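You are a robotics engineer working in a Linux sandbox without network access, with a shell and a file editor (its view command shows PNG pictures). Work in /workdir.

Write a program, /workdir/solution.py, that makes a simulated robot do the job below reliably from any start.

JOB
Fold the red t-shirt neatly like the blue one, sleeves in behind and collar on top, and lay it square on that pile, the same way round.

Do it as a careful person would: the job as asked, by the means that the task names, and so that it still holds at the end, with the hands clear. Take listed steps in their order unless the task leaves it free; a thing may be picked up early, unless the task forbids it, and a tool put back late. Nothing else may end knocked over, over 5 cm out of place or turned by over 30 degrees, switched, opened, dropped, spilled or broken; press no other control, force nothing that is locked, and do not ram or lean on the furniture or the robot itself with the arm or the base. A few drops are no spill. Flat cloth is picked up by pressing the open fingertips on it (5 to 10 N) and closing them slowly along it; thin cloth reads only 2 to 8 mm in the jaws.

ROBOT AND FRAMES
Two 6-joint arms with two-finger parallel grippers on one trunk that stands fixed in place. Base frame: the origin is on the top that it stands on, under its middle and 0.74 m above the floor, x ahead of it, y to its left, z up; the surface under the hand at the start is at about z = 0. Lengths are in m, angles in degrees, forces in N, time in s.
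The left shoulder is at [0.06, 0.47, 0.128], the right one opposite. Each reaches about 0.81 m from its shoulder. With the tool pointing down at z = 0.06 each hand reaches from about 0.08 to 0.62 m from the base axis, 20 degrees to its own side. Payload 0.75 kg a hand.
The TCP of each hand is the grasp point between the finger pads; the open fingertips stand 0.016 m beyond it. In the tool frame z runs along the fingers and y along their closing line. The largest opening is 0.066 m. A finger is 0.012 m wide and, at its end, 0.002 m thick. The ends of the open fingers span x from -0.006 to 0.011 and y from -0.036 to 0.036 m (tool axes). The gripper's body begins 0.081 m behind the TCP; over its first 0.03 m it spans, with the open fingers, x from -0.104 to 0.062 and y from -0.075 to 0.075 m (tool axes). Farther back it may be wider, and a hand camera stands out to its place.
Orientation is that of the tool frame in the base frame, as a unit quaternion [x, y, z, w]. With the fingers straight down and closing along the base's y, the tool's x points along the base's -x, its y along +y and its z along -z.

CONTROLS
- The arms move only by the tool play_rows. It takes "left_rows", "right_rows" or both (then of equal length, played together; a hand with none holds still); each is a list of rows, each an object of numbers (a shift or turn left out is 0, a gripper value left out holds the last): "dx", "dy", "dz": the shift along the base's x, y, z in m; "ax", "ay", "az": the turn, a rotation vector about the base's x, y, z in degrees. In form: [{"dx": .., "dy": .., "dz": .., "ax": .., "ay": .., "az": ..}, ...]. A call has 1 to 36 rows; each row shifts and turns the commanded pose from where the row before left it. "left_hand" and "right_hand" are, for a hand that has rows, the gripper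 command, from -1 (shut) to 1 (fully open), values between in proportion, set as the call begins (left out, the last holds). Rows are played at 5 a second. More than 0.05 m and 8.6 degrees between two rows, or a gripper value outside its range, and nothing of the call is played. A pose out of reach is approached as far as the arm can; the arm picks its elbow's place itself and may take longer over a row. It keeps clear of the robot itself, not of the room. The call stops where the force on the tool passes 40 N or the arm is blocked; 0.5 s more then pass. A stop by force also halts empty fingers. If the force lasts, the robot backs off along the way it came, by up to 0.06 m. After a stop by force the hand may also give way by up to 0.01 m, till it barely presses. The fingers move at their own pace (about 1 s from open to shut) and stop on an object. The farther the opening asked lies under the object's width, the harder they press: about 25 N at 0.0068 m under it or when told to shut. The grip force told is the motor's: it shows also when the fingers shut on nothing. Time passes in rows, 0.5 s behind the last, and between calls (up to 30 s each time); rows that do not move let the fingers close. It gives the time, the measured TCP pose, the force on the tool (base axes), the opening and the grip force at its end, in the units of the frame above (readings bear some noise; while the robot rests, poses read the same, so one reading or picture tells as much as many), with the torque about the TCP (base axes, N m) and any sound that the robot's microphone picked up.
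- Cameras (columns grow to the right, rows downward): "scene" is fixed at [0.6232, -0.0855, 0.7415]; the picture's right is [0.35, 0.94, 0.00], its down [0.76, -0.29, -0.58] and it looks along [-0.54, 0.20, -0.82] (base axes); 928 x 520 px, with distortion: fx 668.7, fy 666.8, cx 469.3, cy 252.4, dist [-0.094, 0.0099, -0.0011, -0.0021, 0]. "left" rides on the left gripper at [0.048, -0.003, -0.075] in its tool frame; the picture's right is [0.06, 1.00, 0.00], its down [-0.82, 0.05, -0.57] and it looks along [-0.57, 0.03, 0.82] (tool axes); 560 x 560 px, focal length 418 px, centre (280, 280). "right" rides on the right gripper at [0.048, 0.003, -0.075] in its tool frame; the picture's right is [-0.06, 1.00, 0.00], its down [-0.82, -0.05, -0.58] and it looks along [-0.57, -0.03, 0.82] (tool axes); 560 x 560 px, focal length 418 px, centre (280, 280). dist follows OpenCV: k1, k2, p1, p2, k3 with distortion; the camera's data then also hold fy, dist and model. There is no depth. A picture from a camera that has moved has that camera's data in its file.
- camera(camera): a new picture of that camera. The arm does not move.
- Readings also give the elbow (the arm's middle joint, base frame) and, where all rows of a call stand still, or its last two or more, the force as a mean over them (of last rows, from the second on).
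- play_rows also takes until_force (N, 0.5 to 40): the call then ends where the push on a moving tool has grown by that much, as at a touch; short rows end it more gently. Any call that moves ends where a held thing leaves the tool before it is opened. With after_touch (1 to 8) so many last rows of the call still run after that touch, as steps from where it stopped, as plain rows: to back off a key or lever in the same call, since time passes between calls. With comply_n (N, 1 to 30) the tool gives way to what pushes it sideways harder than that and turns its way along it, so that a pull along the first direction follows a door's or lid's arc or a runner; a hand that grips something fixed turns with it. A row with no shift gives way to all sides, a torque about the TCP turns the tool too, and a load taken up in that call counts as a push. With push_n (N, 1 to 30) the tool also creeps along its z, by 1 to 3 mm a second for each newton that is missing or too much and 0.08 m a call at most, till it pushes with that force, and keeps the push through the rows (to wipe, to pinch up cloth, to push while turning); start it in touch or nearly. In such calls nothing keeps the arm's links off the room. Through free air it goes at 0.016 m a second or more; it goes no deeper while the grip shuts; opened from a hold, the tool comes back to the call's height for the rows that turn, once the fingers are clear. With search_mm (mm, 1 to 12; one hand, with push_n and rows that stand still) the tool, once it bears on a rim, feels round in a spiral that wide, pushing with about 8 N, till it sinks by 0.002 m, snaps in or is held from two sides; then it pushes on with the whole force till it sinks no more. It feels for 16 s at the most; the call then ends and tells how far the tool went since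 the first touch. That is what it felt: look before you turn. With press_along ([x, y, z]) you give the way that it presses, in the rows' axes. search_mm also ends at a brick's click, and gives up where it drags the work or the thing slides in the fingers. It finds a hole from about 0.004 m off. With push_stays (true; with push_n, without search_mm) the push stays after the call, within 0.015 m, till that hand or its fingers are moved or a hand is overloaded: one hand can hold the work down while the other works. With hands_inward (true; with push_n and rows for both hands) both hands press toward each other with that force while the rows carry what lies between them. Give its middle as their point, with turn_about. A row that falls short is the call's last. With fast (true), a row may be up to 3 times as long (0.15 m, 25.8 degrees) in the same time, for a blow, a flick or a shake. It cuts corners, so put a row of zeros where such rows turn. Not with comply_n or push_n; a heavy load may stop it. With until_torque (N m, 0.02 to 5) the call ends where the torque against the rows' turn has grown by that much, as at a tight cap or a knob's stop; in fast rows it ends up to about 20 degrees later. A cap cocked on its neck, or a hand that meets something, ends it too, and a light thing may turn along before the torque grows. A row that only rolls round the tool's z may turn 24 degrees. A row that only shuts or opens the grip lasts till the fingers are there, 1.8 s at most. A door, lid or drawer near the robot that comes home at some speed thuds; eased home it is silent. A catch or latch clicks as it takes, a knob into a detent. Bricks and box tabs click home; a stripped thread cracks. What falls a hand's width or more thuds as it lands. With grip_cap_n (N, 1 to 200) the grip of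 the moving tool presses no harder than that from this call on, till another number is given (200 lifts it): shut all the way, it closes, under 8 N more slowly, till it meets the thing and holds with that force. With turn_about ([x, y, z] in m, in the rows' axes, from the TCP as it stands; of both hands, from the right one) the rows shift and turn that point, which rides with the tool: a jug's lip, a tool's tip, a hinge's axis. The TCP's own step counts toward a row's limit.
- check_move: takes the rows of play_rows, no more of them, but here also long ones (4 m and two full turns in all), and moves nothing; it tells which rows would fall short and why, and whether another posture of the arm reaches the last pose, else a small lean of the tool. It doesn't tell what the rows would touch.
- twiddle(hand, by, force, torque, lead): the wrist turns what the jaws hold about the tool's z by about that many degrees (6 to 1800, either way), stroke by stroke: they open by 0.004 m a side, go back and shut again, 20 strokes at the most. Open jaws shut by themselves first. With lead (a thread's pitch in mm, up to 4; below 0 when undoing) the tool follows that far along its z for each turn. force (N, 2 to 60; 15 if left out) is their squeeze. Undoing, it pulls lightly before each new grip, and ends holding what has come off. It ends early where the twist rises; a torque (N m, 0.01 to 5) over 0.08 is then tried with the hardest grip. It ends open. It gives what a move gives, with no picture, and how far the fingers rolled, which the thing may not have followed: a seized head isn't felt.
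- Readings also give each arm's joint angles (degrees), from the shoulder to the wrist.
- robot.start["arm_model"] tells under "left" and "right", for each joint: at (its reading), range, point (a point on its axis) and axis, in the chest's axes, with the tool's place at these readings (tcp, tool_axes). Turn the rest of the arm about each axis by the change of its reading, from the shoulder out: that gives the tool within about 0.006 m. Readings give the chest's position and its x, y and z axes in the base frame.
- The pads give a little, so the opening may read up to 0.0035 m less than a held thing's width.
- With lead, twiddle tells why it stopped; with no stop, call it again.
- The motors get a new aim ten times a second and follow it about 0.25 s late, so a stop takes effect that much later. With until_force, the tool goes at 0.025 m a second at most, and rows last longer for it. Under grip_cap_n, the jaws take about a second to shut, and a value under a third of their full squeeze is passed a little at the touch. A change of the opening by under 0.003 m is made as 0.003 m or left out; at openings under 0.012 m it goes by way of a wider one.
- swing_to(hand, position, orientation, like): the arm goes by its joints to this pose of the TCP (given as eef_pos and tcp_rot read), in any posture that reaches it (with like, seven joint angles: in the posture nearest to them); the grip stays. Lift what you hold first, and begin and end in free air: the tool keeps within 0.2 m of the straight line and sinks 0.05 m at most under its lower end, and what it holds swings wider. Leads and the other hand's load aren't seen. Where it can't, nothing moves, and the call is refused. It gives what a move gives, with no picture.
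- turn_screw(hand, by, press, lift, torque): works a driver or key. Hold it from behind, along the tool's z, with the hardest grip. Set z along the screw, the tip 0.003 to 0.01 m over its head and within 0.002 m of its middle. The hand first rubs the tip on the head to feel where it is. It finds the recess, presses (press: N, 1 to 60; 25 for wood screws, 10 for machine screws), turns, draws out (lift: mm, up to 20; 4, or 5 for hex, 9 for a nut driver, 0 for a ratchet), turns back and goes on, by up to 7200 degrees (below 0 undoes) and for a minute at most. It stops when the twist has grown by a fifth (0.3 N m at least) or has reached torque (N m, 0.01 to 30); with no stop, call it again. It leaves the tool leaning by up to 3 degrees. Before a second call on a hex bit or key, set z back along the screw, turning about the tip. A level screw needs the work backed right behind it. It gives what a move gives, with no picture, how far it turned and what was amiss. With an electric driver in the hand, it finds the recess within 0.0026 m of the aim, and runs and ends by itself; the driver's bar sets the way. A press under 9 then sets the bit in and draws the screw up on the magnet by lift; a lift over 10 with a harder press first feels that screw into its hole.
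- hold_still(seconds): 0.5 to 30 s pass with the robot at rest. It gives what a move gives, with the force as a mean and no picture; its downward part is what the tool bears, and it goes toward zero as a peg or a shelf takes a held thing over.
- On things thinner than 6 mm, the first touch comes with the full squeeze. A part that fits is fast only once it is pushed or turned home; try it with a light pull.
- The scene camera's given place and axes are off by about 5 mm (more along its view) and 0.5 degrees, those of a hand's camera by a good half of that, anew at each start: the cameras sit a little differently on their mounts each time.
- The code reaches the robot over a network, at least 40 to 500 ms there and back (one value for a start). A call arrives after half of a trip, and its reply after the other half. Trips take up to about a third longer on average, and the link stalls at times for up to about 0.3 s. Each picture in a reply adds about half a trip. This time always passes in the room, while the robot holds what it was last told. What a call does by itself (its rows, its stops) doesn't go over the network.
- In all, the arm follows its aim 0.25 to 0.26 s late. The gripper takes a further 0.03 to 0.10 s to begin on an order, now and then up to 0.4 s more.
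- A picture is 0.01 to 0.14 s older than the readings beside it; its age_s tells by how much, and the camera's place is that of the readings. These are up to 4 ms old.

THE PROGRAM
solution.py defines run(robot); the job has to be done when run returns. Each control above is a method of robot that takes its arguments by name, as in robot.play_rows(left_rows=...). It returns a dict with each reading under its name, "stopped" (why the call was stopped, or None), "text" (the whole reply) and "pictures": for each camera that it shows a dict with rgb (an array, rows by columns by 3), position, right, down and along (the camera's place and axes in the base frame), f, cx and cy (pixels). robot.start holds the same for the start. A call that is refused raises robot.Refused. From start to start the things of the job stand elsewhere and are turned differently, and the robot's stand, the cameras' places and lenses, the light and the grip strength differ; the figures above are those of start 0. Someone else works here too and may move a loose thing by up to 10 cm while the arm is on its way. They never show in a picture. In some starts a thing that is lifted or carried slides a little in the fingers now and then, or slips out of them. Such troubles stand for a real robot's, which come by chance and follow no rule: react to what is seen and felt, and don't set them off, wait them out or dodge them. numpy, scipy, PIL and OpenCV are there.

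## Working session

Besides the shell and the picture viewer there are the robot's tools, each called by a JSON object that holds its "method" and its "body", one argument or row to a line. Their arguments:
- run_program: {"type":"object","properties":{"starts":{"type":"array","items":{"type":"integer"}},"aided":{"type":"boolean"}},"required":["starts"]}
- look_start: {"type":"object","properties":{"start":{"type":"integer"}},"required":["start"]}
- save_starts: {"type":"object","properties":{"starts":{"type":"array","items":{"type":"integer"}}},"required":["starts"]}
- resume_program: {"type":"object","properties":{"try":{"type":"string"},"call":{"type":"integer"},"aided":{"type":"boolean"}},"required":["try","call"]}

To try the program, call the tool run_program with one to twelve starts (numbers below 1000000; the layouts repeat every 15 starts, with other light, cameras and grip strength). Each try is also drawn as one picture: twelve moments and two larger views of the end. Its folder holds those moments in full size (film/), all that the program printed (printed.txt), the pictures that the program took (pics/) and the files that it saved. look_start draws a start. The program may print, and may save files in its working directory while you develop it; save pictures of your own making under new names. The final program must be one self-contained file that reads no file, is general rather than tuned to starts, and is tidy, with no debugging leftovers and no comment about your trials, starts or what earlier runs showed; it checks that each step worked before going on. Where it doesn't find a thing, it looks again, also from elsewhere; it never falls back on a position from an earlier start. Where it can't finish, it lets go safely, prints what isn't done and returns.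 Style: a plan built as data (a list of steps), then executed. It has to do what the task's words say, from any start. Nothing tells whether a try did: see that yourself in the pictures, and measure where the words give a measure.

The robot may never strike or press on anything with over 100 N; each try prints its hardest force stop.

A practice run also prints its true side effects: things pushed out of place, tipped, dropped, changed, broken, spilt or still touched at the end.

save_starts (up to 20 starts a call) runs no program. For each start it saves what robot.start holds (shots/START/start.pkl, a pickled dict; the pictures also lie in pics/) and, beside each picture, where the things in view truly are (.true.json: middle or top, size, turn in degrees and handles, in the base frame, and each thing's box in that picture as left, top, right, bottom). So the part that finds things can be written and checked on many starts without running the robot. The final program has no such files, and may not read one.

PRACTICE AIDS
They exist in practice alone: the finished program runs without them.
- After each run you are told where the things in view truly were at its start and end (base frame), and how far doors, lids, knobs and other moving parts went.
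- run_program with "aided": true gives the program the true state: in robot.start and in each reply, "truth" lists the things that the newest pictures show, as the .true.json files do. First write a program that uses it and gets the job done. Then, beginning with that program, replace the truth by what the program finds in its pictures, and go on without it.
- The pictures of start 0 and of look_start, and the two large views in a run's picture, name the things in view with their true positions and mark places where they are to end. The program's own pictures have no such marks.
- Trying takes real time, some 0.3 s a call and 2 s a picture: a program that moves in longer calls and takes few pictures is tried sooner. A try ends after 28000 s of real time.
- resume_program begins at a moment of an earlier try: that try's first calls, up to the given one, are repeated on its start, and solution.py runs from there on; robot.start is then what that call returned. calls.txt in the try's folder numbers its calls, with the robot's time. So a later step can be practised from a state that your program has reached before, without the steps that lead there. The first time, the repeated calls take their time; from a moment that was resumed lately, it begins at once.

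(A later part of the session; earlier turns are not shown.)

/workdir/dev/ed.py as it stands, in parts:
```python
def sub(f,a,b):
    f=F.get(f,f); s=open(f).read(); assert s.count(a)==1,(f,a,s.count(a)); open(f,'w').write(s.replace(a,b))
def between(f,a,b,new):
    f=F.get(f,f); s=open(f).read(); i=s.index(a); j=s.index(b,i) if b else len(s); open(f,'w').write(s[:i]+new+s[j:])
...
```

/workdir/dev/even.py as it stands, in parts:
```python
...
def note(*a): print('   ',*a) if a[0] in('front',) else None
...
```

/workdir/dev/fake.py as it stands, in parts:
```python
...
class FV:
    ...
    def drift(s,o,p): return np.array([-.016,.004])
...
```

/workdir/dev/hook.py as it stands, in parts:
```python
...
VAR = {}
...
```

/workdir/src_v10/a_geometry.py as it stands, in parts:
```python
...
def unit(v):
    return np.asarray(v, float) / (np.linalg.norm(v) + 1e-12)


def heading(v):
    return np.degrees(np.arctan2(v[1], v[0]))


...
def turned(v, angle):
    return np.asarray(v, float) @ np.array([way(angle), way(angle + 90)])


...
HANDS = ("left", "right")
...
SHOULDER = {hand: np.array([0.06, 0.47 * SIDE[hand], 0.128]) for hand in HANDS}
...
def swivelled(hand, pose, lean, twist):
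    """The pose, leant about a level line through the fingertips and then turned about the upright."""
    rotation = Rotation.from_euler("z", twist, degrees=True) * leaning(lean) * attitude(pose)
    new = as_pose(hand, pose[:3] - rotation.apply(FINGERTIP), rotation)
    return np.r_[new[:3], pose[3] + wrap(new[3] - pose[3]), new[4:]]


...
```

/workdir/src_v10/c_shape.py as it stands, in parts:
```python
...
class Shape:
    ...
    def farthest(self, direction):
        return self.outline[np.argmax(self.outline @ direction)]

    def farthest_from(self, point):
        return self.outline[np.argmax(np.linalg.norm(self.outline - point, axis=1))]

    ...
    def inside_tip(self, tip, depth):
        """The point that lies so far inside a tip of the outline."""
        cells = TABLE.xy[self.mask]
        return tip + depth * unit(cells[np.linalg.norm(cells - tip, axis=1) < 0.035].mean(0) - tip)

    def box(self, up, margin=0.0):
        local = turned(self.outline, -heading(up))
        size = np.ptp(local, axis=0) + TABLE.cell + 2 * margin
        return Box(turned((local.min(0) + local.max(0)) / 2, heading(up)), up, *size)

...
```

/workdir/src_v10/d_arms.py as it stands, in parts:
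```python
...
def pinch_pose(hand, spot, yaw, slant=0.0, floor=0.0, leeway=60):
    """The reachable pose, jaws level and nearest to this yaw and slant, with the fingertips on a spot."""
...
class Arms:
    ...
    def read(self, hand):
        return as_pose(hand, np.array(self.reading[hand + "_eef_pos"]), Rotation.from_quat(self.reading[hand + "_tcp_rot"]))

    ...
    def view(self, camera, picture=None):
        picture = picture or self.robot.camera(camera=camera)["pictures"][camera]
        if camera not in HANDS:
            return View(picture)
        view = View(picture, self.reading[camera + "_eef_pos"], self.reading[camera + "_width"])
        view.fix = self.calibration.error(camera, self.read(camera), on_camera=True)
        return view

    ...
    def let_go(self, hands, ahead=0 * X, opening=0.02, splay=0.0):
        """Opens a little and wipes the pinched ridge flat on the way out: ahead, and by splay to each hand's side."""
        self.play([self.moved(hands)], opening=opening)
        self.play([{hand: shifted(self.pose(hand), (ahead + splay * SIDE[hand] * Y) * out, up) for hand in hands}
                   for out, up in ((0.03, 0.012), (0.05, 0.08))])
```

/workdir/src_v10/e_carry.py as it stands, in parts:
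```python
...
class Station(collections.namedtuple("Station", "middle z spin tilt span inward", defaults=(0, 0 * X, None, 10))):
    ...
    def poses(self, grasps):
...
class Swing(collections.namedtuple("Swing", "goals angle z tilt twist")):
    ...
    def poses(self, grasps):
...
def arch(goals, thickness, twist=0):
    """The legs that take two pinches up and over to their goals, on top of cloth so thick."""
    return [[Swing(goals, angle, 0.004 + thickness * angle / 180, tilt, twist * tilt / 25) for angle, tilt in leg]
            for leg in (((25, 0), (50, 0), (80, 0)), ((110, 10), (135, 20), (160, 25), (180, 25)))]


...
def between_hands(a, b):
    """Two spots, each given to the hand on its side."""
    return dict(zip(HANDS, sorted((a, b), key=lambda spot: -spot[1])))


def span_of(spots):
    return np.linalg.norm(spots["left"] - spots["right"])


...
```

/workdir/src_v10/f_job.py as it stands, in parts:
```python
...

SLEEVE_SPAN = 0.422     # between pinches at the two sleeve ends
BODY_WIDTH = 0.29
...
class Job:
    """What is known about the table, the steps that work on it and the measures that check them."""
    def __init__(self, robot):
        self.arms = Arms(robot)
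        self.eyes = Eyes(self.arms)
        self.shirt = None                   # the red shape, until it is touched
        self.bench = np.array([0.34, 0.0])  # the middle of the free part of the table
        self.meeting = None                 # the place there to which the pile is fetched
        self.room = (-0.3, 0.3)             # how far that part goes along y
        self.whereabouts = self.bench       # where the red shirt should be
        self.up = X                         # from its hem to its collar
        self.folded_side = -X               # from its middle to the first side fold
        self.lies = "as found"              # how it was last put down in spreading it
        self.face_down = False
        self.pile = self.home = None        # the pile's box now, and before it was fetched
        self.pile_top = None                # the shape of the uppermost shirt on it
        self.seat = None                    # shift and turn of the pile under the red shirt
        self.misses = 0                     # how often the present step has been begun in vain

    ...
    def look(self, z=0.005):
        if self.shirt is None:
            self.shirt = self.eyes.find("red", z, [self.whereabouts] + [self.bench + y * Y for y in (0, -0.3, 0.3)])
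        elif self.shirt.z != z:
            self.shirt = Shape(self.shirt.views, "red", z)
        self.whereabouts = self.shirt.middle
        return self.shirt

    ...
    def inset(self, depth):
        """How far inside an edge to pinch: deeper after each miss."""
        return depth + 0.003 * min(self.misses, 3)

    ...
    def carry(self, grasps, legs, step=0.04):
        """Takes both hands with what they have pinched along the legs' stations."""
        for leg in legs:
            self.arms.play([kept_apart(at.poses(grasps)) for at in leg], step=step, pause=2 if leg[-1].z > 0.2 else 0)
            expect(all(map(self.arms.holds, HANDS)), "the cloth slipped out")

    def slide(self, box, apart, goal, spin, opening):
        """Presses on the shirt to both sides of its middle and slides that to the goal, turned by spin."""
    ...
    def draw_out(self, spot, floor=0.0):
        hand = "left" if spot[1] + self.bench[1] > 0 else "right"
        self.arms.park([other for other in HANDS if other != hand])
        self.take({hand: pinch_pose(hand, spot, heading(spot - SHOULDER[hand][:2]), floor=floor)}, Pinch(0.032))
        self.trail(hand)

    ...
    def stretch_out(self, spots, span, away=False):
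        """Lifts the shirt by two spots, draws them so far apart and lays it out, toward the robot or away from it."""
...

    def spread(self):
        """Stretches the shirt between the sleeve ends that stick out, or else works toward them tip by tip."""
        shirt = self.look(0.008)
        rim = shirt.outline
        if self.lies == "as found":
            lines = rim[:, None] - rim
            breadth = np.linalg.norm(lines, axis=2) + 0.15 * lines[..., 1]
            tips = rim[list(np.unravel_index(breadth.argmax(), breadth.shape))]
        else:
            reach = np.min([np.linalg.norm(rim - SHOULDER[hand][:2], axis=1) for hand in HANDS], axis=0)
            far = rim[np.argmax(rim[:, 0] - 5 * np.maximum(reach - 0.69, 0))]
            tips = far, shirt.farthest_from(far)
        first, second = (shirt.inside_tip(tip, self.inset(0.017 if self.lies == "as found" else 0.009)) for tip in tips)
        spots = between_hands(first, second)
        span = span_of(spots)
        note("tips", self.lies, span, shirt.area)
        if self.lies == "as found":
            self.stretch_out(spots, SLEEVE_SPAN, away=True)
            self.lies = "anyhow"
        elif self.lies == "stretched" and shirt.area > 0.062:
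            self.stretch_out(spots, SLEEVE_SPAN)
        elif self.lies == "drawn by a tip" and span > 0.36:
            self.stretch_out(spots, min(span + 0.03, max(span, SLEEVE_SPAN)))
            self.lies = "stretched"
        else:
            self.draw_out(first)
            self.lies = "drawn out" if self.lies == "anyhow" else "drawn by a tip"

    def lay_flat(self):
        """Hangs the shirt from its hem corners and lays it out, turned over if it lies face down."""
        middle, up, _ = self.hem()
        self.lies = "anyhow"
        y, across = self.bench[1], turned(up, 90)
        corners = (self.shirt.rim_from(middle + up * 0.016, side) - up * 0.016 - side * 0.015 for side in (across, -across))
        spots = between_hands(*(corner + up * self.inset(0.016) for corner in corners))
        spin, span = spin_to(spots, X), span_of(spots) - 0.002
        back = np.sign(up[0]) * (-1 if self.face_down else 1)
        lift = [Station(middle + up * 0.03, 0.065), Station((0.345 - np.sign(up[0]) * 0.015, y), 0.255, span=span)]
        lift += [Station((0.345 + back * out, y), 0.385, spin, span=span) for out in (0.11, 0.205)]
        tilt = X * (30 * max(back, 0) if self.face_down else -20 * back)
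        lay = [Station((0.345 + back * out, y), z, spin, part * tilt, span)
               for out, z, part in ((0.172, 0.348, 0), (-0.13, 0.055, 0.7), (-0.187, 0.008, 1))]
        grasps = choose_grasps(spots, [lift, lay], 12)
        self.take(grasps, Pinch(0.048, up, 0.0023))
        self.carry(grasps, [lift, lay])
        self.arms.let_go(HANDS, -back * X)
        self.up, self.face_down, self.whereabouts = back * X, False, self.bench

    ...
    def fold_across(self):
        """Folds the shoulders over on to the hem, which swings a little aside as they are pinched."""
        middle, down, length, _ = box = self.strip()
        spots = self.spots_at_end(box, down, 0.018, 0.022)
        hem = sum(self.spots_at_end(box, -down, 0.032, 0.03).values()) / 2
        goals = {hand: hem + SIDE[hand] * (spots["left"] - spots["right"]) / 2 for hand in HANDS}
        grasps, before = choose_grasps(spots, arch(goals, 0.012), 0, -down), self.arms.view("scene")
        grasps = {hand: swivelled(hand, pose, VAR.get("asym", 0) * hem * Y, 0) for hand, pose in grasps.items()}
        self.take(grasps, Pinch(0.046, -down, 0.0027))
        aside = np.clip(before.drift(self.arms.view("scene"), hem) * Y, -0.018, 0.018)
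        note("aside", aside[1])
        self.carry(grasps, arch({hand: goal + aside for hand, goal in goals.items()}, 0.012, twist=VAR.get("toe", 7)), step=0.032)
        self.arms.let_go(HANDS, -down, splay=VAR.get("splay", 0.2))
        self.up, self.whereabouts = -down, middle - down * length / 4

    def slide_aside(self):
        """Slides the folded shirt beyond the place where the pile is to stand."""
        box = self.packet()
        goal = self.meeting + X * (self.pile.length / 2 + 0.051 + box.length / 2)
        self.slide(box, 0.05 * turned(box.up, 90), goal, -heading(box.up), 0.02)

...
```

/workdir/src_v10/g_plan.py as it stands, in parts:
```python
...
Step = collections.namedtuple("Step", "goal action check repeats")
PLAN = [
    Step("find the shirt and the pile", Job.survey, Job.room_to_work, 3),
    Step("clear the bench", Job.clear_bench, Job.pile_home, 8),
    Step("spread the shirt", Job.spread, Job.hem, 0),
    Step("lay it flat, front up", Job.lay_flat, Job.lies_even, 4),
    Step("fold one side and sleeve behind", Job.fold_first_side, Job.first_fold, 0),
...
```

```bash
cd /workdir && cat dev/build.py dev/exp.py dev/exp3.py dev/ed.py; cat dev/land2.py dev/verify.py; ls dev; cp -r src src_v10
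```

```text
import glob,sys,pickle,re,numpy as np
parts=[open(f).read() for f in sorted(glob.glob('/workdir/src/*.py'))]
if len(sys.argv)>1:
    K={tuple(float(x) for x in np.round(pickle.load(open(f,'rb'))['left_eef_pos'],4)):int(f.split('/')[-2]) for f in glob.glob('/workdir/shots/*/start.pkl')}
    parts+=[open('/workdir/dev/hook.py').read(),'KEYS='+repr(K)+'\n']+[open('/workdir/dev/'+f).read() for f in sys.argv[1:]]
s='\n\n'.join(parts)
if len(sys.argv)==1:
    s=re.sub(r'(?m)^ *note\(.*\n','',s); s=re.sub(r'VAR\.get\("\w+", ([^()]*)\)',r'\1',s); assert 'VAR' not in s and 'note(' not in s
compile(s,'s','exec'); open('/workdir/solution.py','w').write(s)
TABLE_OF_VARS = {'all': dict(wall=6500)}
B=dict(toe=14); C=dict(toe=12,asym=70)
TABLE_OF_VARS = {'all': dict(wall=3300), 108:B,110:B,112:B,116:B,123:C,125:C,127:C,131:C}
_pr = Spy.play_rows
def _play(s, **k):
    r = _pr(s, **k)
    if TAG[0] in ('foldacross',) and max(r['left_eef_pos'][2], r['right_eef_pos'][2]) < .2: s.camera('scene')
    return r
Spy.play_rows = _play
def sub(f,a,b):
    f=F.get(f,f); s=open(f).read(); assert s.count(a)==1,(f,a,s.count(a)); open(f,'w').write(s.replace(a,b))
def between(f,a,b,new):
    f=F.get(f,f); s=open(f).read(); i=s.index(a); j=s.index(b,i) if b else len(s); open(f,'w').write(s[:i]+new+s[j:])
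import glob
F={f.split('/')[-1][0]:f for f in glob.glob('/workdir/src/*.py')}
from lib import *
ims=[];lab=[]
run=int(sys.argv[1])
for s in sys.argv[2].split(','):
    D=f'/workdir/runs/{run:03d}_start{s}'
    W=[loadview(sorted(glob.glob(D+f'/shot_*_{h}_foldacross.pkl'))[-1]) for h in HANDS]; register(W)
    S=Shape(W,'red',.015); c=S.middle; b=S.squared_box(X); col,cl=S.collar(b.up,b.middle)
    g=Grid(c-.125,c+.125,.25/380)
    A=[v.from_above(('rgb',),g,.015)[0] for v in W]; ims.append(np.where((g.xy[...,1]>c[1])[...,None],A[0],A[1])*1.35)
    a=[l.split('aside')[1].strip() for l in open(D+'/log.txt') if ' aside ' in l]
    lab.append(f'{s} {a[-1] if a else ""} %.0fx%.0f c%.0f'%(1000*b.length,1000*b.width,1000*(col-b.middle)@turned(b.up,90)))
show(ims,4,lab)
from lib import *
from PIL import Image
CAM={'left':([.048,-.003,-.075],[[.06,1,0],[-.82,.05,-.57],[-.57,.03,.82]]),'right':([.048,.003,-.075],[[-.06,1,0],[-.82,-.05,-.58],[-.57,-.03,.82]])}
def load(f):
    p=json.load(open(f)); p['rgb']=np.array(Image.open(f[:-4]+'png').convert('RGB')); c=f[:-5].split('_')[-1]
    if c=='scene': return View(p)
    R=Rotation.align_vectors([p[k] for k in('right','down','along')],CAM[c][1])[0]
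    return View(p,np.array(p['position'])-R.apply(CAM[c][0]))
if __name__=='__main__':
  run=int(sys.argv[1]); TRUE=eval(sys.argv[2]); ims=[];lab=[]
  for s,(x,y,yaw) in TRUE.items():
    D=f'/workdir/runs/{run:03d}_start{s}'; fs=[f for f in sorted(glob.glob(D+'/pics/*.json')) if json.load(open(f))['position'][2]>.4 and '/000_' not in f]
    num=lambda f:int(f.split('/')[-1][:3])
    first=[load(f) for f in fs if num(f)<11]; register(first); G=np.array([v.grain() for v in first]); chart=(G.sum(0)/np.maximum(1,(G!=0).sum(0))).astype(np.float32)
    last=[load(f) for f in fs if num(f)>num(fs[-1])-5]; ties=register(last,chart)
    S=Shape(last,'red',.056); P=Box(np.array([x,y]),way(yaw+90),.199,.18); b=S.squared_box(P.up); q=S.box(P.up)
    d=turned(q.middle-P.middle,-heading(P.up)); h=(np.array(q[2:])-P[2:])/2; c,cl=S.collar(b.up,b.middle)
    print(s,'size %3.0fx%3.0f'%(1000*b.length,1000*b.width),'edges(far,near,left,right)',np.round(1000*np.array([h[0]+d[0],h[0]-d[0],h[1]+d[1],h[1]-d[1]])).astype(int),'turn %.1f'%(heading(b.up)-heading(P.up)),'collar %3.0f (%.2f)'%(1000*(c-b.middle)@turned(b.up,90),cl),'out %.0f'%(1000*S.overhang(b)),'fill %.2f'%(S.area/b.length/b.width),ties,flush=True)
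    g=Grid(P.middle-.14,P.middle+.14,.28/400); v=max(last,key=lambda v:v.from_above(('clear',),g,.056)[0].sum()); im=np.ascontiguousarray(v.from_above(('rgb',),g,.056)[0]*1.25)
    for a in (1,-1):
        for e in (1,-1): dot(im,g,P.middle+turned((a*.0995,e*.09),heading(P.up)),r=3)
    ims.append(im); lab.append(str(s))
  show(ims,4,lab)
bare.py
base.py
base0.py
build.py
cal.py
cal2.py
cal3.py
calvals.pk
centre.py
col.py
cross.py
drift.py
ed.py
even.py
exp.py
exp2.py
exp3.py
fake.py
first.py
hook.py
land.py
land2.py
lib.py
mont.py
near.py
pinches.py
push.py
pw.py
pw2.py
raw.py
rec.py
replay.py
res.py
room2.py
room3.py
s1.sh
seq.py
servo.py
shear.py
shear2.py
shove.py
skew.py
st.py
steps.py
stick.py
strips.py
sum.py
t1.py
t2.py
t3.py
t4.py
t5.py
t6.py
top.py
twist.py
verify.py
vis.py
vis0.py
```

```bash
cd /workdir && sed -n 248,280p src/f_job.py && cat dev/hook.py dev/rec.py dev/lib.py && cat src/c_shape.py
```

```text
    def slide(self, box, apart, goal, spin, opening):
        """Presses on the shirt to both sides of its middle and slides that to the goal, turned by spin."""
        parts = np.linspace(0, 1, 2 + int(abs(spin) / 25))
        places = box.middle + parts[:, None] * (goal - box.middle)
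        for part, place in zip(parts[1:-1], places[1:-1]):  # its corners must not sweep the things beside it
            sweep = abs(turned(Y, -heading(box.up) - spin * part)) @ box[2:] / 2 + 0.035
            place[1] = self.lane(place[1], sweep, sweep)
        route = [{} for _ in parts]
        for hand, arm in between_hands(apart, -apart).items():
            yaw = heading(goal + turned(arm, spin) - SHOULDER[hand][:2]) - spin
            for part, place, poses in zip(parts, places, route):
                poses[hand] = pinch_pose(hand, place + turned(arm, spin * part), yaw + spin * part)
        route = [kept_apart(poses) for poses in route]
        shirt, self.shirt = self.shirt, None
        self.approach(shirt, route[0], opening)
        self.arms.rub(route, 4)
        self.up, self.whereabouts = turned(self.up, spin), goal

    def trail(self, hand):
        """Lets the shirt hang from one hand and draws it out on the free table."""
        self.arms.park([other for other in HANDS if other != hand])
        side, y, here = SIDE[hand], self.bench[1], self.arms.pose(hand)
        if self.home:
            places = [(0.54, self.lane(-0.05, 0.16, 0.24), z) for z in (0.45, 0.06)]
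        else:
            places = [(0.53, y + side * 0.2, 0.6), (0.22, y - side * 0.14, 0.08), (0.17, y - side * 0.19, 0.015)]
        route = [{hand: np.r_[place, here[3], 0, 0]} for place in [(*here[:2], 0.3)] + places]
        self.whereabouts = np.mean(places, axis=0)[:2]
        self.arms.play(route[:2], step=0.04, pause=4)
        self.arms.play(route[2:], step=0.04)
        self.arms.let_go([hand], opening=0.04)

# ---- development hook
import pickle, time, traceback, collections
VAR = {}
TAG = ['start']; T0 = time.time()
np.set_printoptions(precision=3, suppress=True, linewidth=200, legacy='1.25')
def _f(a):
    if isinstance(a, (float, np.floating)): return '%.3f' % a
    if isinstance(a, (list, tuple)): return '(' + ' '.join(map(_f, a)) + ')'
    return str(a)
def note(*a):
    if a == ('',) * len(a) if all(isinstance(x, str) for x in a) else False: return
    with open('log.txt', 'a') as f: f.write('[%d] %s ' % (time.time() - T0, TAG[0]) + ' '.join(map(_f, a)) + '\n')
class Spy:
    def __init__(s, r):
        s.r = r; s.start = r.start; s.Refused = r.Refused; s.last = r.start; s.n = 0; s.truth = {}; s.keep(r.start)
    def keep(s, r):
        for t in r.get('truth') or []: s.truth[t['name']] = t
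    def play_rows(s, **k):
        if time.time() - T0 > VAR.get('wall', 1e9): raise Enough
        s.n += 1; before = s.last; r = s.last = s.r.play_rows(**k)
        o = []
        for h in HANDS:
            if h + '_rows' in k:
                g = np.array(before[h + '_eef_pos']) + np.sum([[x['dx'], x['dy'], x['dz']] for x in k[h + '_rows']], 0)
                p = as_pose(h, np.array(r[h + '_eef_pos']), Rotation.from_quat(r[h + '_tcp_rot']))
                o += [h[0], p[:3], p[3:].round().astype(int), 'e', ((r[h + '_eef_pos'] - g) * 1000).round().astype(int), 'F', np.round(r[h + '_force']).astype(int), 'w%.1f' % (1000 * r[h + '_width'])]
        note('#%d t%.0f' % (s.n, r['t']), *o, r['stopped'] or '', *[l for l in r['text'].split('\n') if 'reach' in l or 'sound' in l])
        return r
    def camera(s, camera):
        s.n += 1; r = s.r.camera(camera=camera); s.keep(r)
        near = camera != 'scene' and s.last[camera + '_eef_pos'][2] < .3
        pickle.dump(dict(r, last={k: v for k, v in s.last.items() if k != 'pictures'}), open(f'shot_{s.n:03d}_{camera}_{"near" * bool(near)}{TAG[0]}.pkl', 'wb'))
        if camera == 'right' and not near and s.truth: note('#%d truth' % s.n, {k: v for k, v in s.truth.get('red merino t-shirt', {}).items() if k not in ('name', 'box', 'centre')})
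        if camera == 'right' and not near and s.truth and 'pile' in TAG[0]: note('slabs', [(np.array(t['centre'][:2]), t.get('yaw')) for n, t in s.truth.items() if n.startswith('folded')])
        return r
_run = run
def run(robot):
    key = tuple(np.round(robot.start['left_eef_pos'], 4)); s = KEYS.get(key)
    VAR.update(TABLE_OF_VARS.get('all', {})); VAR.update(TABLE_OF_VARS.get(s, {})); note('start', s, VAR)
    spy = Spy(robot)
    try: _run(spy)
    except Enough: print('enough')
    except Exception as e: note('CRASH', traceback.format_exc()); print('CRASH', repr(e)[:100])
    TAG[0] = 'end'; spy.camera('scene')
class Enough(BaseException): pass
from lib import *
D=sys.argv[1]; ims=[];lab=[]
for f in sorted(glob.glob(f'{D}/shot_*_left_*.pkl')):
    if 'near' in f or not any(t in f for t in ('spread','layflat','survey')): continue
    g=glob.glob(f'{D}/shot_%03d_right_*.pkl'%(int(f.split('shot_')[1].split('_')[0])+1))
    if not g: continue
    W=[loadview(x) for x in (f,g[0])]; register(W); S=Shape(W,'red',.008); c=S.middle; G=Grid(c-.25,c+.25,.5/330)
    A=[v.from_above(('rgb','clear'),G,.008) for v in W]; m=((G.xy[...,1]>c[1])&A[0][1])|~A[1][1]
    ims.append(np.where(m[...,None],A[0][0],A[1][0])*1.3); lab.append(W[0].name+' %.2f %.2f'%tuple(c))
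show(ims[:20],5,lab[:20])
import glob,pickle,sys,time,json
for _f in sorted(glob.glob('/workdir/src/*.py')): exec(compile(open(_f).read(),_f,'exec'))
np.set_printoptions(precision=3,suppress=True,linewidth=170)
def loadview(f):
    r=pickle.load(open(f,'rb')); c,p=list(r['pictures'].items())[0]
    v=View(p) if c=='scene' else View(p,r['last'][c+'_eef_pos'],r['last'][c+'_width'])
    v.truth={t['name']:t for t in r.get('truth') or []}; v.name=f.split('shot_')[1][:-4]; v.last=r['last']; v.cam=c
    return v
def startviews(s):
    S=pickle.load(open(f'/workdir/shots/{s}/start.pkl','rb'))
    return {c:View(p) if c=='scene' else View(p,S[c+'_eef_pos'],S[c+'_width']) for c,p in S['pictures'].items()}
def show(ims,cols,labels=None,flip=True,scale=1):
    o=[]
    for k,i in enumerate(ims):
        i=np.clip(i,0,255).astype(np.uint8)
        if i.ndim==2: i=np.dstack([i]*3)
        i=np.ascontiguousarray(i[::-1,::-1] if flip else i)
        if scale!=1: i=cv2.resize(i,None,fx=scale,fy=scale,interpolation=cv2.INTER_AREA if scale<1 else cv2.INTER_CUBIC)
        if labels: cv2.putText(i,labels[k],(3,13),0,.45,(255,255,255),1)
        o.append(i)
    while len(o)%cols: o.append(o[0]*0)
    cv2.imwrite('/workdir/pics/m.png',np.vstack([np.hstack(o[i:i+cols]) for i in range(0,len(o),cols)])[...,::-1])
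def dot(im,g,xy,col=(0,255,0),r=2):
    p=(np.array(xy)[:2]-g.low)/g.cell; cv2.circle(im,(int(round(p[1])),int(round(p[0]))),r,col,-1)
def note(*a): pass
# ---------------------------------------------------------------- shapes

class Box(collections.namedtuple("Box", "middle up length width")):
    """A level rectangle whose length runs along up."""

    def beyond(self, points):
        """How far points lie outside the box."""
        return (abs(turned(points - self.middle, -heading(self.up))) - np.array(self[2:]) / 2).max(-1)


class Shape:
    """The largest patch of one colour that all the views show on a level plane."""

    def __init__(self, views, colour, z):
        self.views, self.colour, self.z = views, colour, z
        coloured, clear = np.swapaxes([view.from_above((colour, "clear"), z=z) for view in views], 0, 1)
        mask = morph(morph(clear.any(0) & (coloured | ~clear).all(0), cv2.MORPH_CLOSE, 1), cv2.MORPH_OPEN, 1)
        rims = cv2.findContours(mask.astype(np.uint8), cv2.RETR_EXTERNAL, cv2.CHAIN_APPROX_NONE)[0]
        rim = max(rims, key=cv2.contourArea, default=np.zeros((1, 1, 2), np.int32))
        self.mask = cv2.drawContours(np.zeros(TABLE.shape, np.uint8), [rim], 0, 1, cv2.FILLED) > 0
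        self.outline = TABLE.place(rim[:, 0, ::-1])
        self.area = self.mask.sum() * TABLE.cell ** 2
        self.middle = TABLE.xy[self.mask].mean(0)
        self.found = self.area > 0.008
        self.unseen = TABLE.xy[morph(self.mask, cv2.MORPH_DILATE, 2) & ~clear.any(0)]
        self.whole = self.found and not len(self.unseen)

    def has_moved(self, view):
        """Whether a close view shows the patch elsewhere."""
        coloured, wood, clear = view.from_above((self.colour, "wood", "clear"), z=self.z)
        wrong = coloured & ~morph(self.mask, cv2.MORPH_DILATE, 8) | wood & morph(self.mask, cv2.MORPH_ERODE, 8)
        near = clear & (np.linalg.norm(TABLE.xy - view.pivot[:2], axis=2) < 0.09)
        note("moved", (wrong & near).sum() / max(1, near.sum()))
        return (wrong & near).sum() > 0.07 * near.sum()

    def farthest(self, direction):
        return self.outline[np.argmax(self.outline @ direction)]

    def farthest_from(self, point):
        return self.outline[np.argmax(np.linalg.norm(self.outline - point, axis=1))]

    def rim_from(self, start, direction):
        """Where a ray from inside last leaves the shape."""
        ray = start + np.arange(0, 0.5, 0.001)[:, None] * direction
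        return ray[max(np.flatnonzero(TABLE.sample(self.mask, ray)), default=0)]

    def edge(self, start, outward, half_length):
        """A straight stretch of the outline: its middle, outward normal and unevenness."""
        across = turned(outward, 90)
        stations = np.linspace(-half_length, half_length, 25)
        depth = np.array([(self.rim_from(start + across * s, outward) - start) @ outward for s in stations])
        slope = np.sort((depth[12:] - depth[:13]) / half_length)[2:-2].mean()
        level = depth - slope * stations
        return start + outward * np.median(level), unit(outward - slope * across), np.ptp(level)

    def inside_tip(self, tip, depth):
        """The point that lies so far inside a tip of the outline."""
        cells = TABLE.xy[self.mask]
        return tip + depth * unit(cells[np.linalg.norm(cells - tip, axis=1) < 0.035].mean(0) - tip)

    def box(self, up, margin=0.0):
        local = turned(self.outline, -heading(up))
        size = np.ptp(local, axis=0) + TABLE.cell + 2 * margin
        return Box(turned((local.min(0) + local.max(0)) / 2, heading(up)), up, *size)

    def tightest_box(self, near):
        boxes = [self.box(turned(near, angle)) for angle in np.arange(-45, 45, 0.5)]
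        return min(boxes, key=lambda box: box.length * box.width)

    def squared_box(self, near):
        """The box that runs along the two sides and the lower edge."""
        up = self.tightest_box(near).up
        normals = {side: self.edge(self.middle, turned(up, side), 0.06)[1] for side in (90, 180, 270)}
        return self.box(unit(sum(turned(normal, -side) for side, normal in normals.items())))

    def overhang(self, box):
        """How far anything sticks out beyond the two sides or the lower edge."""
        sides = [turned(box.up, side) for side in (90, 180, 270)]
        return max((self.farthest(side) - self.edge(box.middle, side, 0.06)[0]) @ side for side in sides)

    def collar(self, up, spine):
        """The lowest point of a front neckline's seam on the line up from spine, and how clearly the seam shows."""
        grid = Grid(self.outline.min(0) - 0.01, self.outline.max(0) + 0.01, 0.001)
        allowed = TABLE.sample(self.mask, grid.xy + up * 0.027) & ~TABLE.sample(self.mask, grid.xy + up * 0.07)
        allowed &= abs((grid.xy - spine) @ turned(up, 90)) < 0.04
        best = (self.middle, 0.0)
        for view in self.views:
            light, cloth = view.from_above(("light", self.colour), grid, self.z)
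            cloth = morph(morph(cloth, cv2.MORPH_CLOSE, 3) & TABLE.sample(self.mask, grid.xy), cv2.MORPH_ERODE, 4)
            if not cloth.any():
                continue
            dark = blur_within(light, cloth, 3) - blur_within(light, cloth, 1.2)
            dark = np.tanh(dark / (3 * np.median(abs(dark[cloth])) + 1e-6)).astype(np.float32) * cloth
            for radius, swing in itertools.product((0.046, 0.052, 0.058, 0.064), (-10, 0, 10)):
                arc = (turned(up, swing) - way(heading(up) + swing + np.linspace(-60, 60, 200)).T) * radius
                kernel = np.zeros((141, 141), np.float32)
                np.add.at(kernel, tuple(np.round(70 + arc / grid.cell).astype(int).T), 1 / len(arc))
                score = cv2.filter2D(dark, -1, kernel, borderType=cv2.BORDER_CONSTANT) * allowed
                if score.max() > best[1]:
                    apex = grid.place(np.unravel_index(score.argmax(), score.shape))
                    best = (apex + (turned(up, swing) - up) * radius, score.max())
        return best
```

```bash
cd /workdir/dev && python3 rec.py /workdir/runs/029_start101 && grep -E "tips|SETBACK" /workdir/runs/029_start101/log.txt | cut -c1-150
```

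```text
[28] spread tips as found 0.192 0.026
[261] spread SETBACK stopped in row 14 (right hand): the held thing left the tool; the commanded pose is now the measured one 
[530] spread tips anyhow 0.212 0.032
[784] spread SETBACK the hem does not lie straight 
[787] spread tips drawn out 0.341 0.053
[1050] spread SETBACK the hem does not lie straight 
[1053] spread tips drawn by a tip 0.342 0.042
[1294] spread SETBACK the hem does not lie straight 
[1298] spread tips drawn by a tip 0.321 0.048
[1567] spread SETBACK the hem does not lie straight 
[1570] spread tips drawn by a tip 0.359 0.043
[1849] spread SETBACK the hem does not lie straight 
[1852] spread tips drawn by a tip 0.342 0.047
[2070] spread SETBACK the hem does not lie straight 
[2074] spread tips drawn by a tip 0.362 0.045
[2342] spread SETBACK the hem does not lie straight 
[2346] spread tips stretched 0.305 0.047
[2597] spread SETBACK the hem does not lie straight 
[2600] spread tips drawn by a tip 0.374 0.042
[2823] spread SETBACK the hem does not lie straight 
[2826] spread tips stretched 0.374 0.079
[3202] layflat SETBACK the hem does not lie straight 
[3205] layflat SETBACK the hem does not lie straight 
[3206] spread tips anyhow 0.393 0.095
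```

View /workdir/pics/m.png

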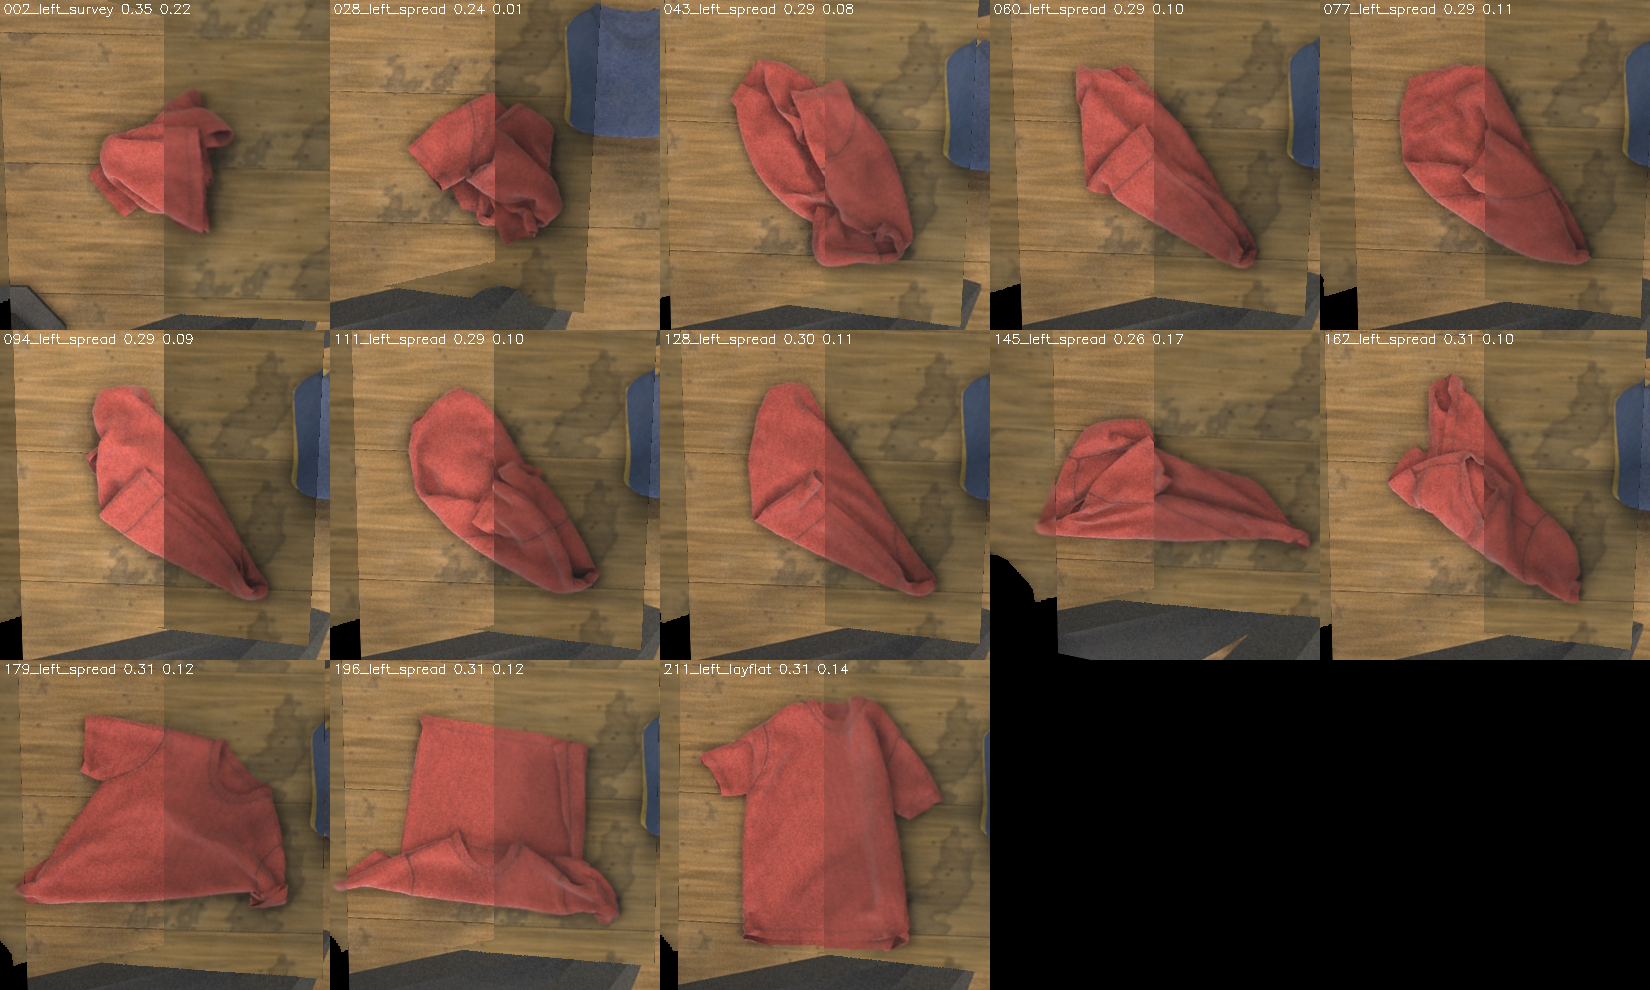

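```bash
cd /workdir && grep -n "def meets_trunk" -A8 src/a_geometry.py; grep -n "def swivelled" -A8 src/*.py; cat > /tmp/e1.py <<'EOF'
exec(open('dev/ed.py').read())
sub('f','''        grasps = {hand: swivelled(hand, pose, VAR.get("asym", 0) * hem * Y, 0) for hand, pose in grasps.items()}\n''','')
sub('f','''        aside = np.clip(before.drift(self.arms.view("scene"), hem) * Y, -0.018, 0.018)
        note("aside", aside[1])
        self.carry(grasps, arch({hand: goal + aside for hand, goal in goals.items()}, 0.012, twist=VAR.get("toe", 7)), step=0.032)
        self.arms.let_go(HANDS, -down, splay=VAR.get("splay", 0.2))
''','''        aside = np.clip(before.drift(self.arms.view("scene"), hem) + 0.004 * self.folded_side, -0.018, 0.018) * Y
        note("aside", aside[1], self.folded_side)
        self.carry(grasps, arch({hand: goal + aside for hand, goal in goals.items()}, 0.012, twist=7), step=0.032)
        self.arms.let_go(HANDS, -down, splay=0.2)
''')
sub('f','SLEEVE_SPAN = 0.422 ','SLEEVE_SPAN = 0.41  ')
sub('f','''    def slide(self, box, apart, goal, spin, opening):
        """Presses on the shirt to both sides of its middle and slides that to the goal, turned by spin."""
''','''    def slide(self, box, apart, goal, spin, opening, smoothing=0.0):
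        """Presses on the shirt to both sides of its middle and slides that to the goal, turned by spin.

        On the way each hand strokes outward by smoothing.
        """
''')
sub('f','''                poses[hand] = pinch_pose(hand, place + turned(arm, spin * part), yaw + spin * part)
''','''                spot = place + turned(arm + unit(arm) * smoothing * part, spin * part)
                poses[hand] = pinch_pose(hand, spot, yaw + spin * part)
''')
sub('f','''        self.up, self.whereabouts = turned(self.up, spin), goal
''','''        self.up, self.folded_side, self.whereabouts = turned(self.up, spin), turned(self.folded_side, spin), goal
''')
sub('f','''goal, -heading(box.up), 0.02)''','''goal, -heading(box.up), 0.02, VAR.get("smooth", 0.011) * (not self.misses))''')
sub('f','''[(0.53, y + side * 0.2, 0.6), (0.22, y - side * 0.14, 0.08), (0.17, y - side * 0.19, 0.015)]''','''[(0.55, y + side * 0.2, VAR.get("tz", 0.52)), (0.15, y - side * 0.2, 0.015)]''')
sub('f','''        self.face_down = False
        self.pile =''','''        self.draws = 0                      # how often it has been drawn out by a tip
        self.face_down = False
        self.pile =''')
between('f','    def spread(self):','    def lay_flat','''    def tips(self):
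        """The two tips of the outline by which to spread the shirt."""
        shirt = self.look(0.008)
        rim = shirt.outline
        if self.lies == "as found":
            lines = rim[:, None] - rim
            breadth = np.linalg.norm(lines, axis=2) + 0.15 * lines[..., 1]
            return rim[list(np.unravel_index(breadth.argmax(), breadth.shape))]
        cuffs = [shirt.farthest(turned(self.up, angle)) for angle in (70, -70)]
        if self.lies == "anyhow" and shirt.area > 0.08 and np.linalg.norm(cuffs[0] - cuffs[1]) > 0.34:
            self.lies = "stretched"
            return cuffs
        reach = np.min([np.linalg.norm(rim - SHOULDER[hand][:2], axis=1) for hand in HANDS], axis=0)
        far = rim[np.argmax(rim[:, 0] - 5 * np.maximum(reach - 0.69, 0))]
        return far, shirt.farthest_from(far)

    def spread(self):
        """Stretches the shirt between the sleeve ends that stick out, or else works toward them tip by tip."""
        depth = self.inset(0.017 if self.lies == "as found" else 0.009)
        first, second = (self.shirt.inside_tip(tip, depth) for tip in self.tips())
        spots = between_hands(first, second)
        span = span_of(spots)
        note("tips", self.lies, self.draws, span, self.shirt.area)
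        if self.lies == "as found":
            self.stretch_out(spots, SLEEVE_SPAN, away=True)
            self.lies = "anyhow"
        elif self.lies == "stretched" and self.shirt.area > 0.062:
            self.stretch_out(spots, SLEEVE_SPAN)
        elif self.lies == "drawn out" and self.draws and span > max(0.42 - 0.015 * self.draws, 0.35):
            self.stretch_out(spots, min(span + 0.03, max(span, SLEEVE_SPAN)))
            self.lies = "stretched"
        else:
            self.draw_out(first)
            self.lies, self.draws = "drawn out", 0 if self.lies == "anyhow" else self.draws + 1

''')
EOF
python3 /tmp/e1.py && cat > dev/exp3.py <<'EOF'
R=dict(rec=1); R2=dict(rec=1,tz=0.47); A=dict(smooth=0.011); B=dict(smooth=0.016)
TABLE_OF_VARS = {'all': dict(wall=2700), 41:R,60:R,63:R,65:R2,67:R2,71:R2,108:A,110:A,112:A,123:B,127:B,131:B}
def _stop(job): raise Enough
PLAN[9]=Step('x',_stop,None,0)
def fold_first_side(job):
    if VAR.get('rec'): raise Enough
    Job.fold_first_side(job)
PLAN[4]=PLAN[4]._replace(action=fold_first_side)
def survey(job):
    Job.survey(job)
    if VAR.get('rec'): job.lies='anyhow'
PLAN[0]=PLAN[0]._replace(action=survey)
EOF
python3 dev/build.py exp.py && python3 dev/fake.py 15 18 21 24 26 29 3b 2>&1 | tail -30; cat dev/fake.py | head -70
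```

```text
119:def meets_trunk(pose):
120-    centres = on_tool(pose, GRIPPER_BALLS[:, :3])
121-    return (np.hypot(*centres[:, :2].T) - GRIPPER_BALLS[:, 3]).min() < TRUNK_RADIUS
122-
123-
124-def within_reach(hand, pose):
125-    """The pose, leant and rolled as little as the arm needs to get there."""
126-    pose = np.array(pose, float)
127-    out = unit(pose[:2] - SHOULDER[hand][:2])
src/a_geometry.py:90:def swivelled(hand, pose, lean, twist):
src/a_geometry.py-91-    """The pose, leant about a level line through the fingertips and then turned about the upright."""
src/a_geometry.py-92-    rotation = Rotation.from_euler("z", twist, degrees=True) * leaning(lean) * attitude(pose)
src/a_geometry.py-93-    new = as_pose(hand, pose[:3] - rotation.apply(FINGERTIP), rotation)
src/a_geometry.py-94-    return np.r_[new[:3], pose[3] + wrap(new[3] - pose[3]), new[4:]]
src/a_geometry.py-95-
src/a_geometry.py-96-
src/a_geometry.py-97-def posture(hand, pose):
src/a_geometry.py-98-    """Wrist and elbow as seen from the shoulder, the wrist's bend (down, sideways) and its roll."""
start 15
start 18
start 21
start 24
start 26
start 29
start 3b
# dry run: ideal arm, pictures replayed from an earlier try (checks for crashes, reach, clearance)
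import sys,glob,pickle,os,numpy as np
os.makedirs('/tmp/fake',exist_ok=True); os.chdir('/tmp/fake'); os.system('rm -f *')
exec(open('/workdir/solution.py').read())
class Fake:
    Refused=KeyboardInterrupt
    def __init__(s,start,pics):
        s.start=pickle.load(open(f'/workdir/shots/{start}/start.pkl','rb')); s.r={k:v for k,v in s.start.items() if k!='pictures'}; s.r['text']=''; s.pics=pics
    def play_rows(s,**k):
        r=s.r=dict(s.r); n=len(k.get('left_rows') or k['right_rows']); worst=[1,0,0,0]
        for i in range(n):
            for h in HANDS:
                if h+'_rows' in k:
                    x=k[h+'_rows'][i]; d=np.array([x[a] for a in ('dx','dy','dz')]); a=np.array([x[a] for a in ('ax','ay','az')]); m=3 if k.get('fast') else 1
                    assert np.linalg.norm(d)<=.05*m and np.linalg.norm(a)<=8.6*m
                    r[h+'_eef_pos']=r[h+'_eef_pos']+d; r[h+'_tcp_rot']=(Rotation.from_rotvec(a,degrees=True)*Rotation.from_quat(r[h+'_tcp_rot'])).as_quat()
                    if h+'_hand' in k: r[h+'_width']=max(.003,(k[h+'_hand']+1)*.033)
            P={h:as_pose(h,np.array(r[h+'_eef_pos']),Rotation.from_quat(r[h+'_tcp_rot'])) for h in HANDS}; worst[0]=min(worst[0],gap_between(P))
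            for h in HANDS:
                w,_,p,ro=posture(h,P[h]); worst[1:]=np.maximum(worst[1:],[np.linalg.norm(w),np.linalg.norm(p)+200*(np.linalg.norm(p)<14),abs(ro)])
        if worst[0]<.012 or worst[1]>.597 or worst[2]>123 or worst[3]>170: print('  !!',TAG[0],np.array(worst),P)
        return r
    def camera(s,camera): return s.pics(s,camera)

YP={0:-.384,1:-.534,2:-.534,3:-.584,4:-.434,5:-.584,6:-.284,7:-.584,8:-.534,9:-.534,10:-.434,11:-.184,12:-.384,13:-.484,14:-.484}
class FV:
    def __init__(s,P): s.P=P
    def drift(s,o,p): return np.array([-.016,.004])
    def from_above(s,layers,grid=TABLE,z=0):
        def m(p): return cv2.fillPoly(np.zeros(grid.shape,np.uint8),[np.round((np.array(p)-grid.low)/grid.cell).astype(np.int32)[:,::-1]],1)>0
        L=dict(red=m(s.P['red']),blue=m(s.P['blue']),clear=np.ones(grid.shape,bool)); L['wood']=~L['blue']&(grid.xy[...,1]<YP[st]+.715)
        return [L[l] for l in layers]
def rect(c,a,b): return np.array(c)+np.array([(-a,-b),(a,-b),(a,b),(-a,b)])/2
def views_of(self,target,hands):
    A=self.arms; A.park([h for h in HANDS if h not in hands])
    A.play([A.raised(hands,.15),{h:view_pose(h,target,len(hands)==2) for h in hands}],step=.07,turn=16,opening=.066,fast=True)
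    t=TAG[0]; J=JOB[0]; y=J.bench[1]; n=W[t]=W.get(t,0)+1
    if t=='survey': W['blue']=rect((.335 if st%15 in(1,9) else .385,YP[st%15]),.19,.172); W['red']=np.array([(.1,0),(.01,.11),(-.09,0),(.03,-.11)])+(.36,YP[st%15]+.39)
    if t=='spread': W['red']=rect((.41 if J.up[0]>0 else .34,y),.26,.29) if not(BAD and n<3) else [rect((.4,y),.2,.1),np.array([(.56,y+np.sign(y)*.15),(.4,y-np.sign(y)*.04),(.18,y-np.sign(y)*.15),(.35,y+np.sign(y)*.04)])][n-1]
    if t=='layflat': W['red']=rect((.315 if J.up[0]>0 else .36,y),.38,.29); W['c']=np.array([.45 if J.up[0]>0 else .22,y]); W['cl']=.3 if BAD and n==1 else .8
    if t=='foldfirstside': W['y']=target[1]; a=J.folded_side[0]; u=J.up[1]; W['red']=np.array([(0,-.19),(.23,-.19),(.23,.03),(.29,.04),(.31,.11),(.1,.19),(0,.17)])*(-a,u)+(.35+a*.125,target[1])
    if t=='foldsecondside': W['red']=rect((.35+J.folded_side[0]*.04,W['y']),.17,.385)
    if t=='turnlengthwise': W['red']=turned(rect((0,0),.385,.17),heading(J.up))+J.whereabouts
    if t in('foldacross','slideaside'): W['red']=turned(rect((0,0),.195,.172),heading(J.up))+J.whereabouts
    if t in('fetchpile','lineuppile') and not np.allclose(target,J.pile.middle): W['blue']=rect(target,.19,.172)
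    if t=='layonpile': W['red']=rect(J.whereabouts,.195,.172); W['blue']=rect((0,0),0,0)
    if t=='returnpile': W['red']=rect(target,.2,.172)
    if t in('foldacross','slideaside','layonpile'): W['c']=W['red'].mean(0)
    return [FV(W)]
JOB=[0]; _i=Job.__init__
def init(s,r): _i(s,r); JOB[0]=s; s.arms.calibration.values=pickle.load(open("/workdir/dev/calvals.pk","rb"))[st%15]
Job.__init__=init; Eyes.views_of=views_of; Arms.view=lambda s,c,p=None:FV(W); Shape.has_moved=lambda s,v:False
Shape.collar=lambda s,up,spine:(W.get('c'),W.get('cl') if s.colour=='red' else up[0]); Spy.camera=lambda s,c:0
for a in sys.argv[1:]:
    BAD=a[-1]=='b'; st=int(a.rstrip('b')); YP[st]=YP[st%15]
    W=dict(red=rect((.36,YP[st]+.39),.2,.2),blue=rect((0,0),0,0)); print('start',a); run(Fake(st,None))
```

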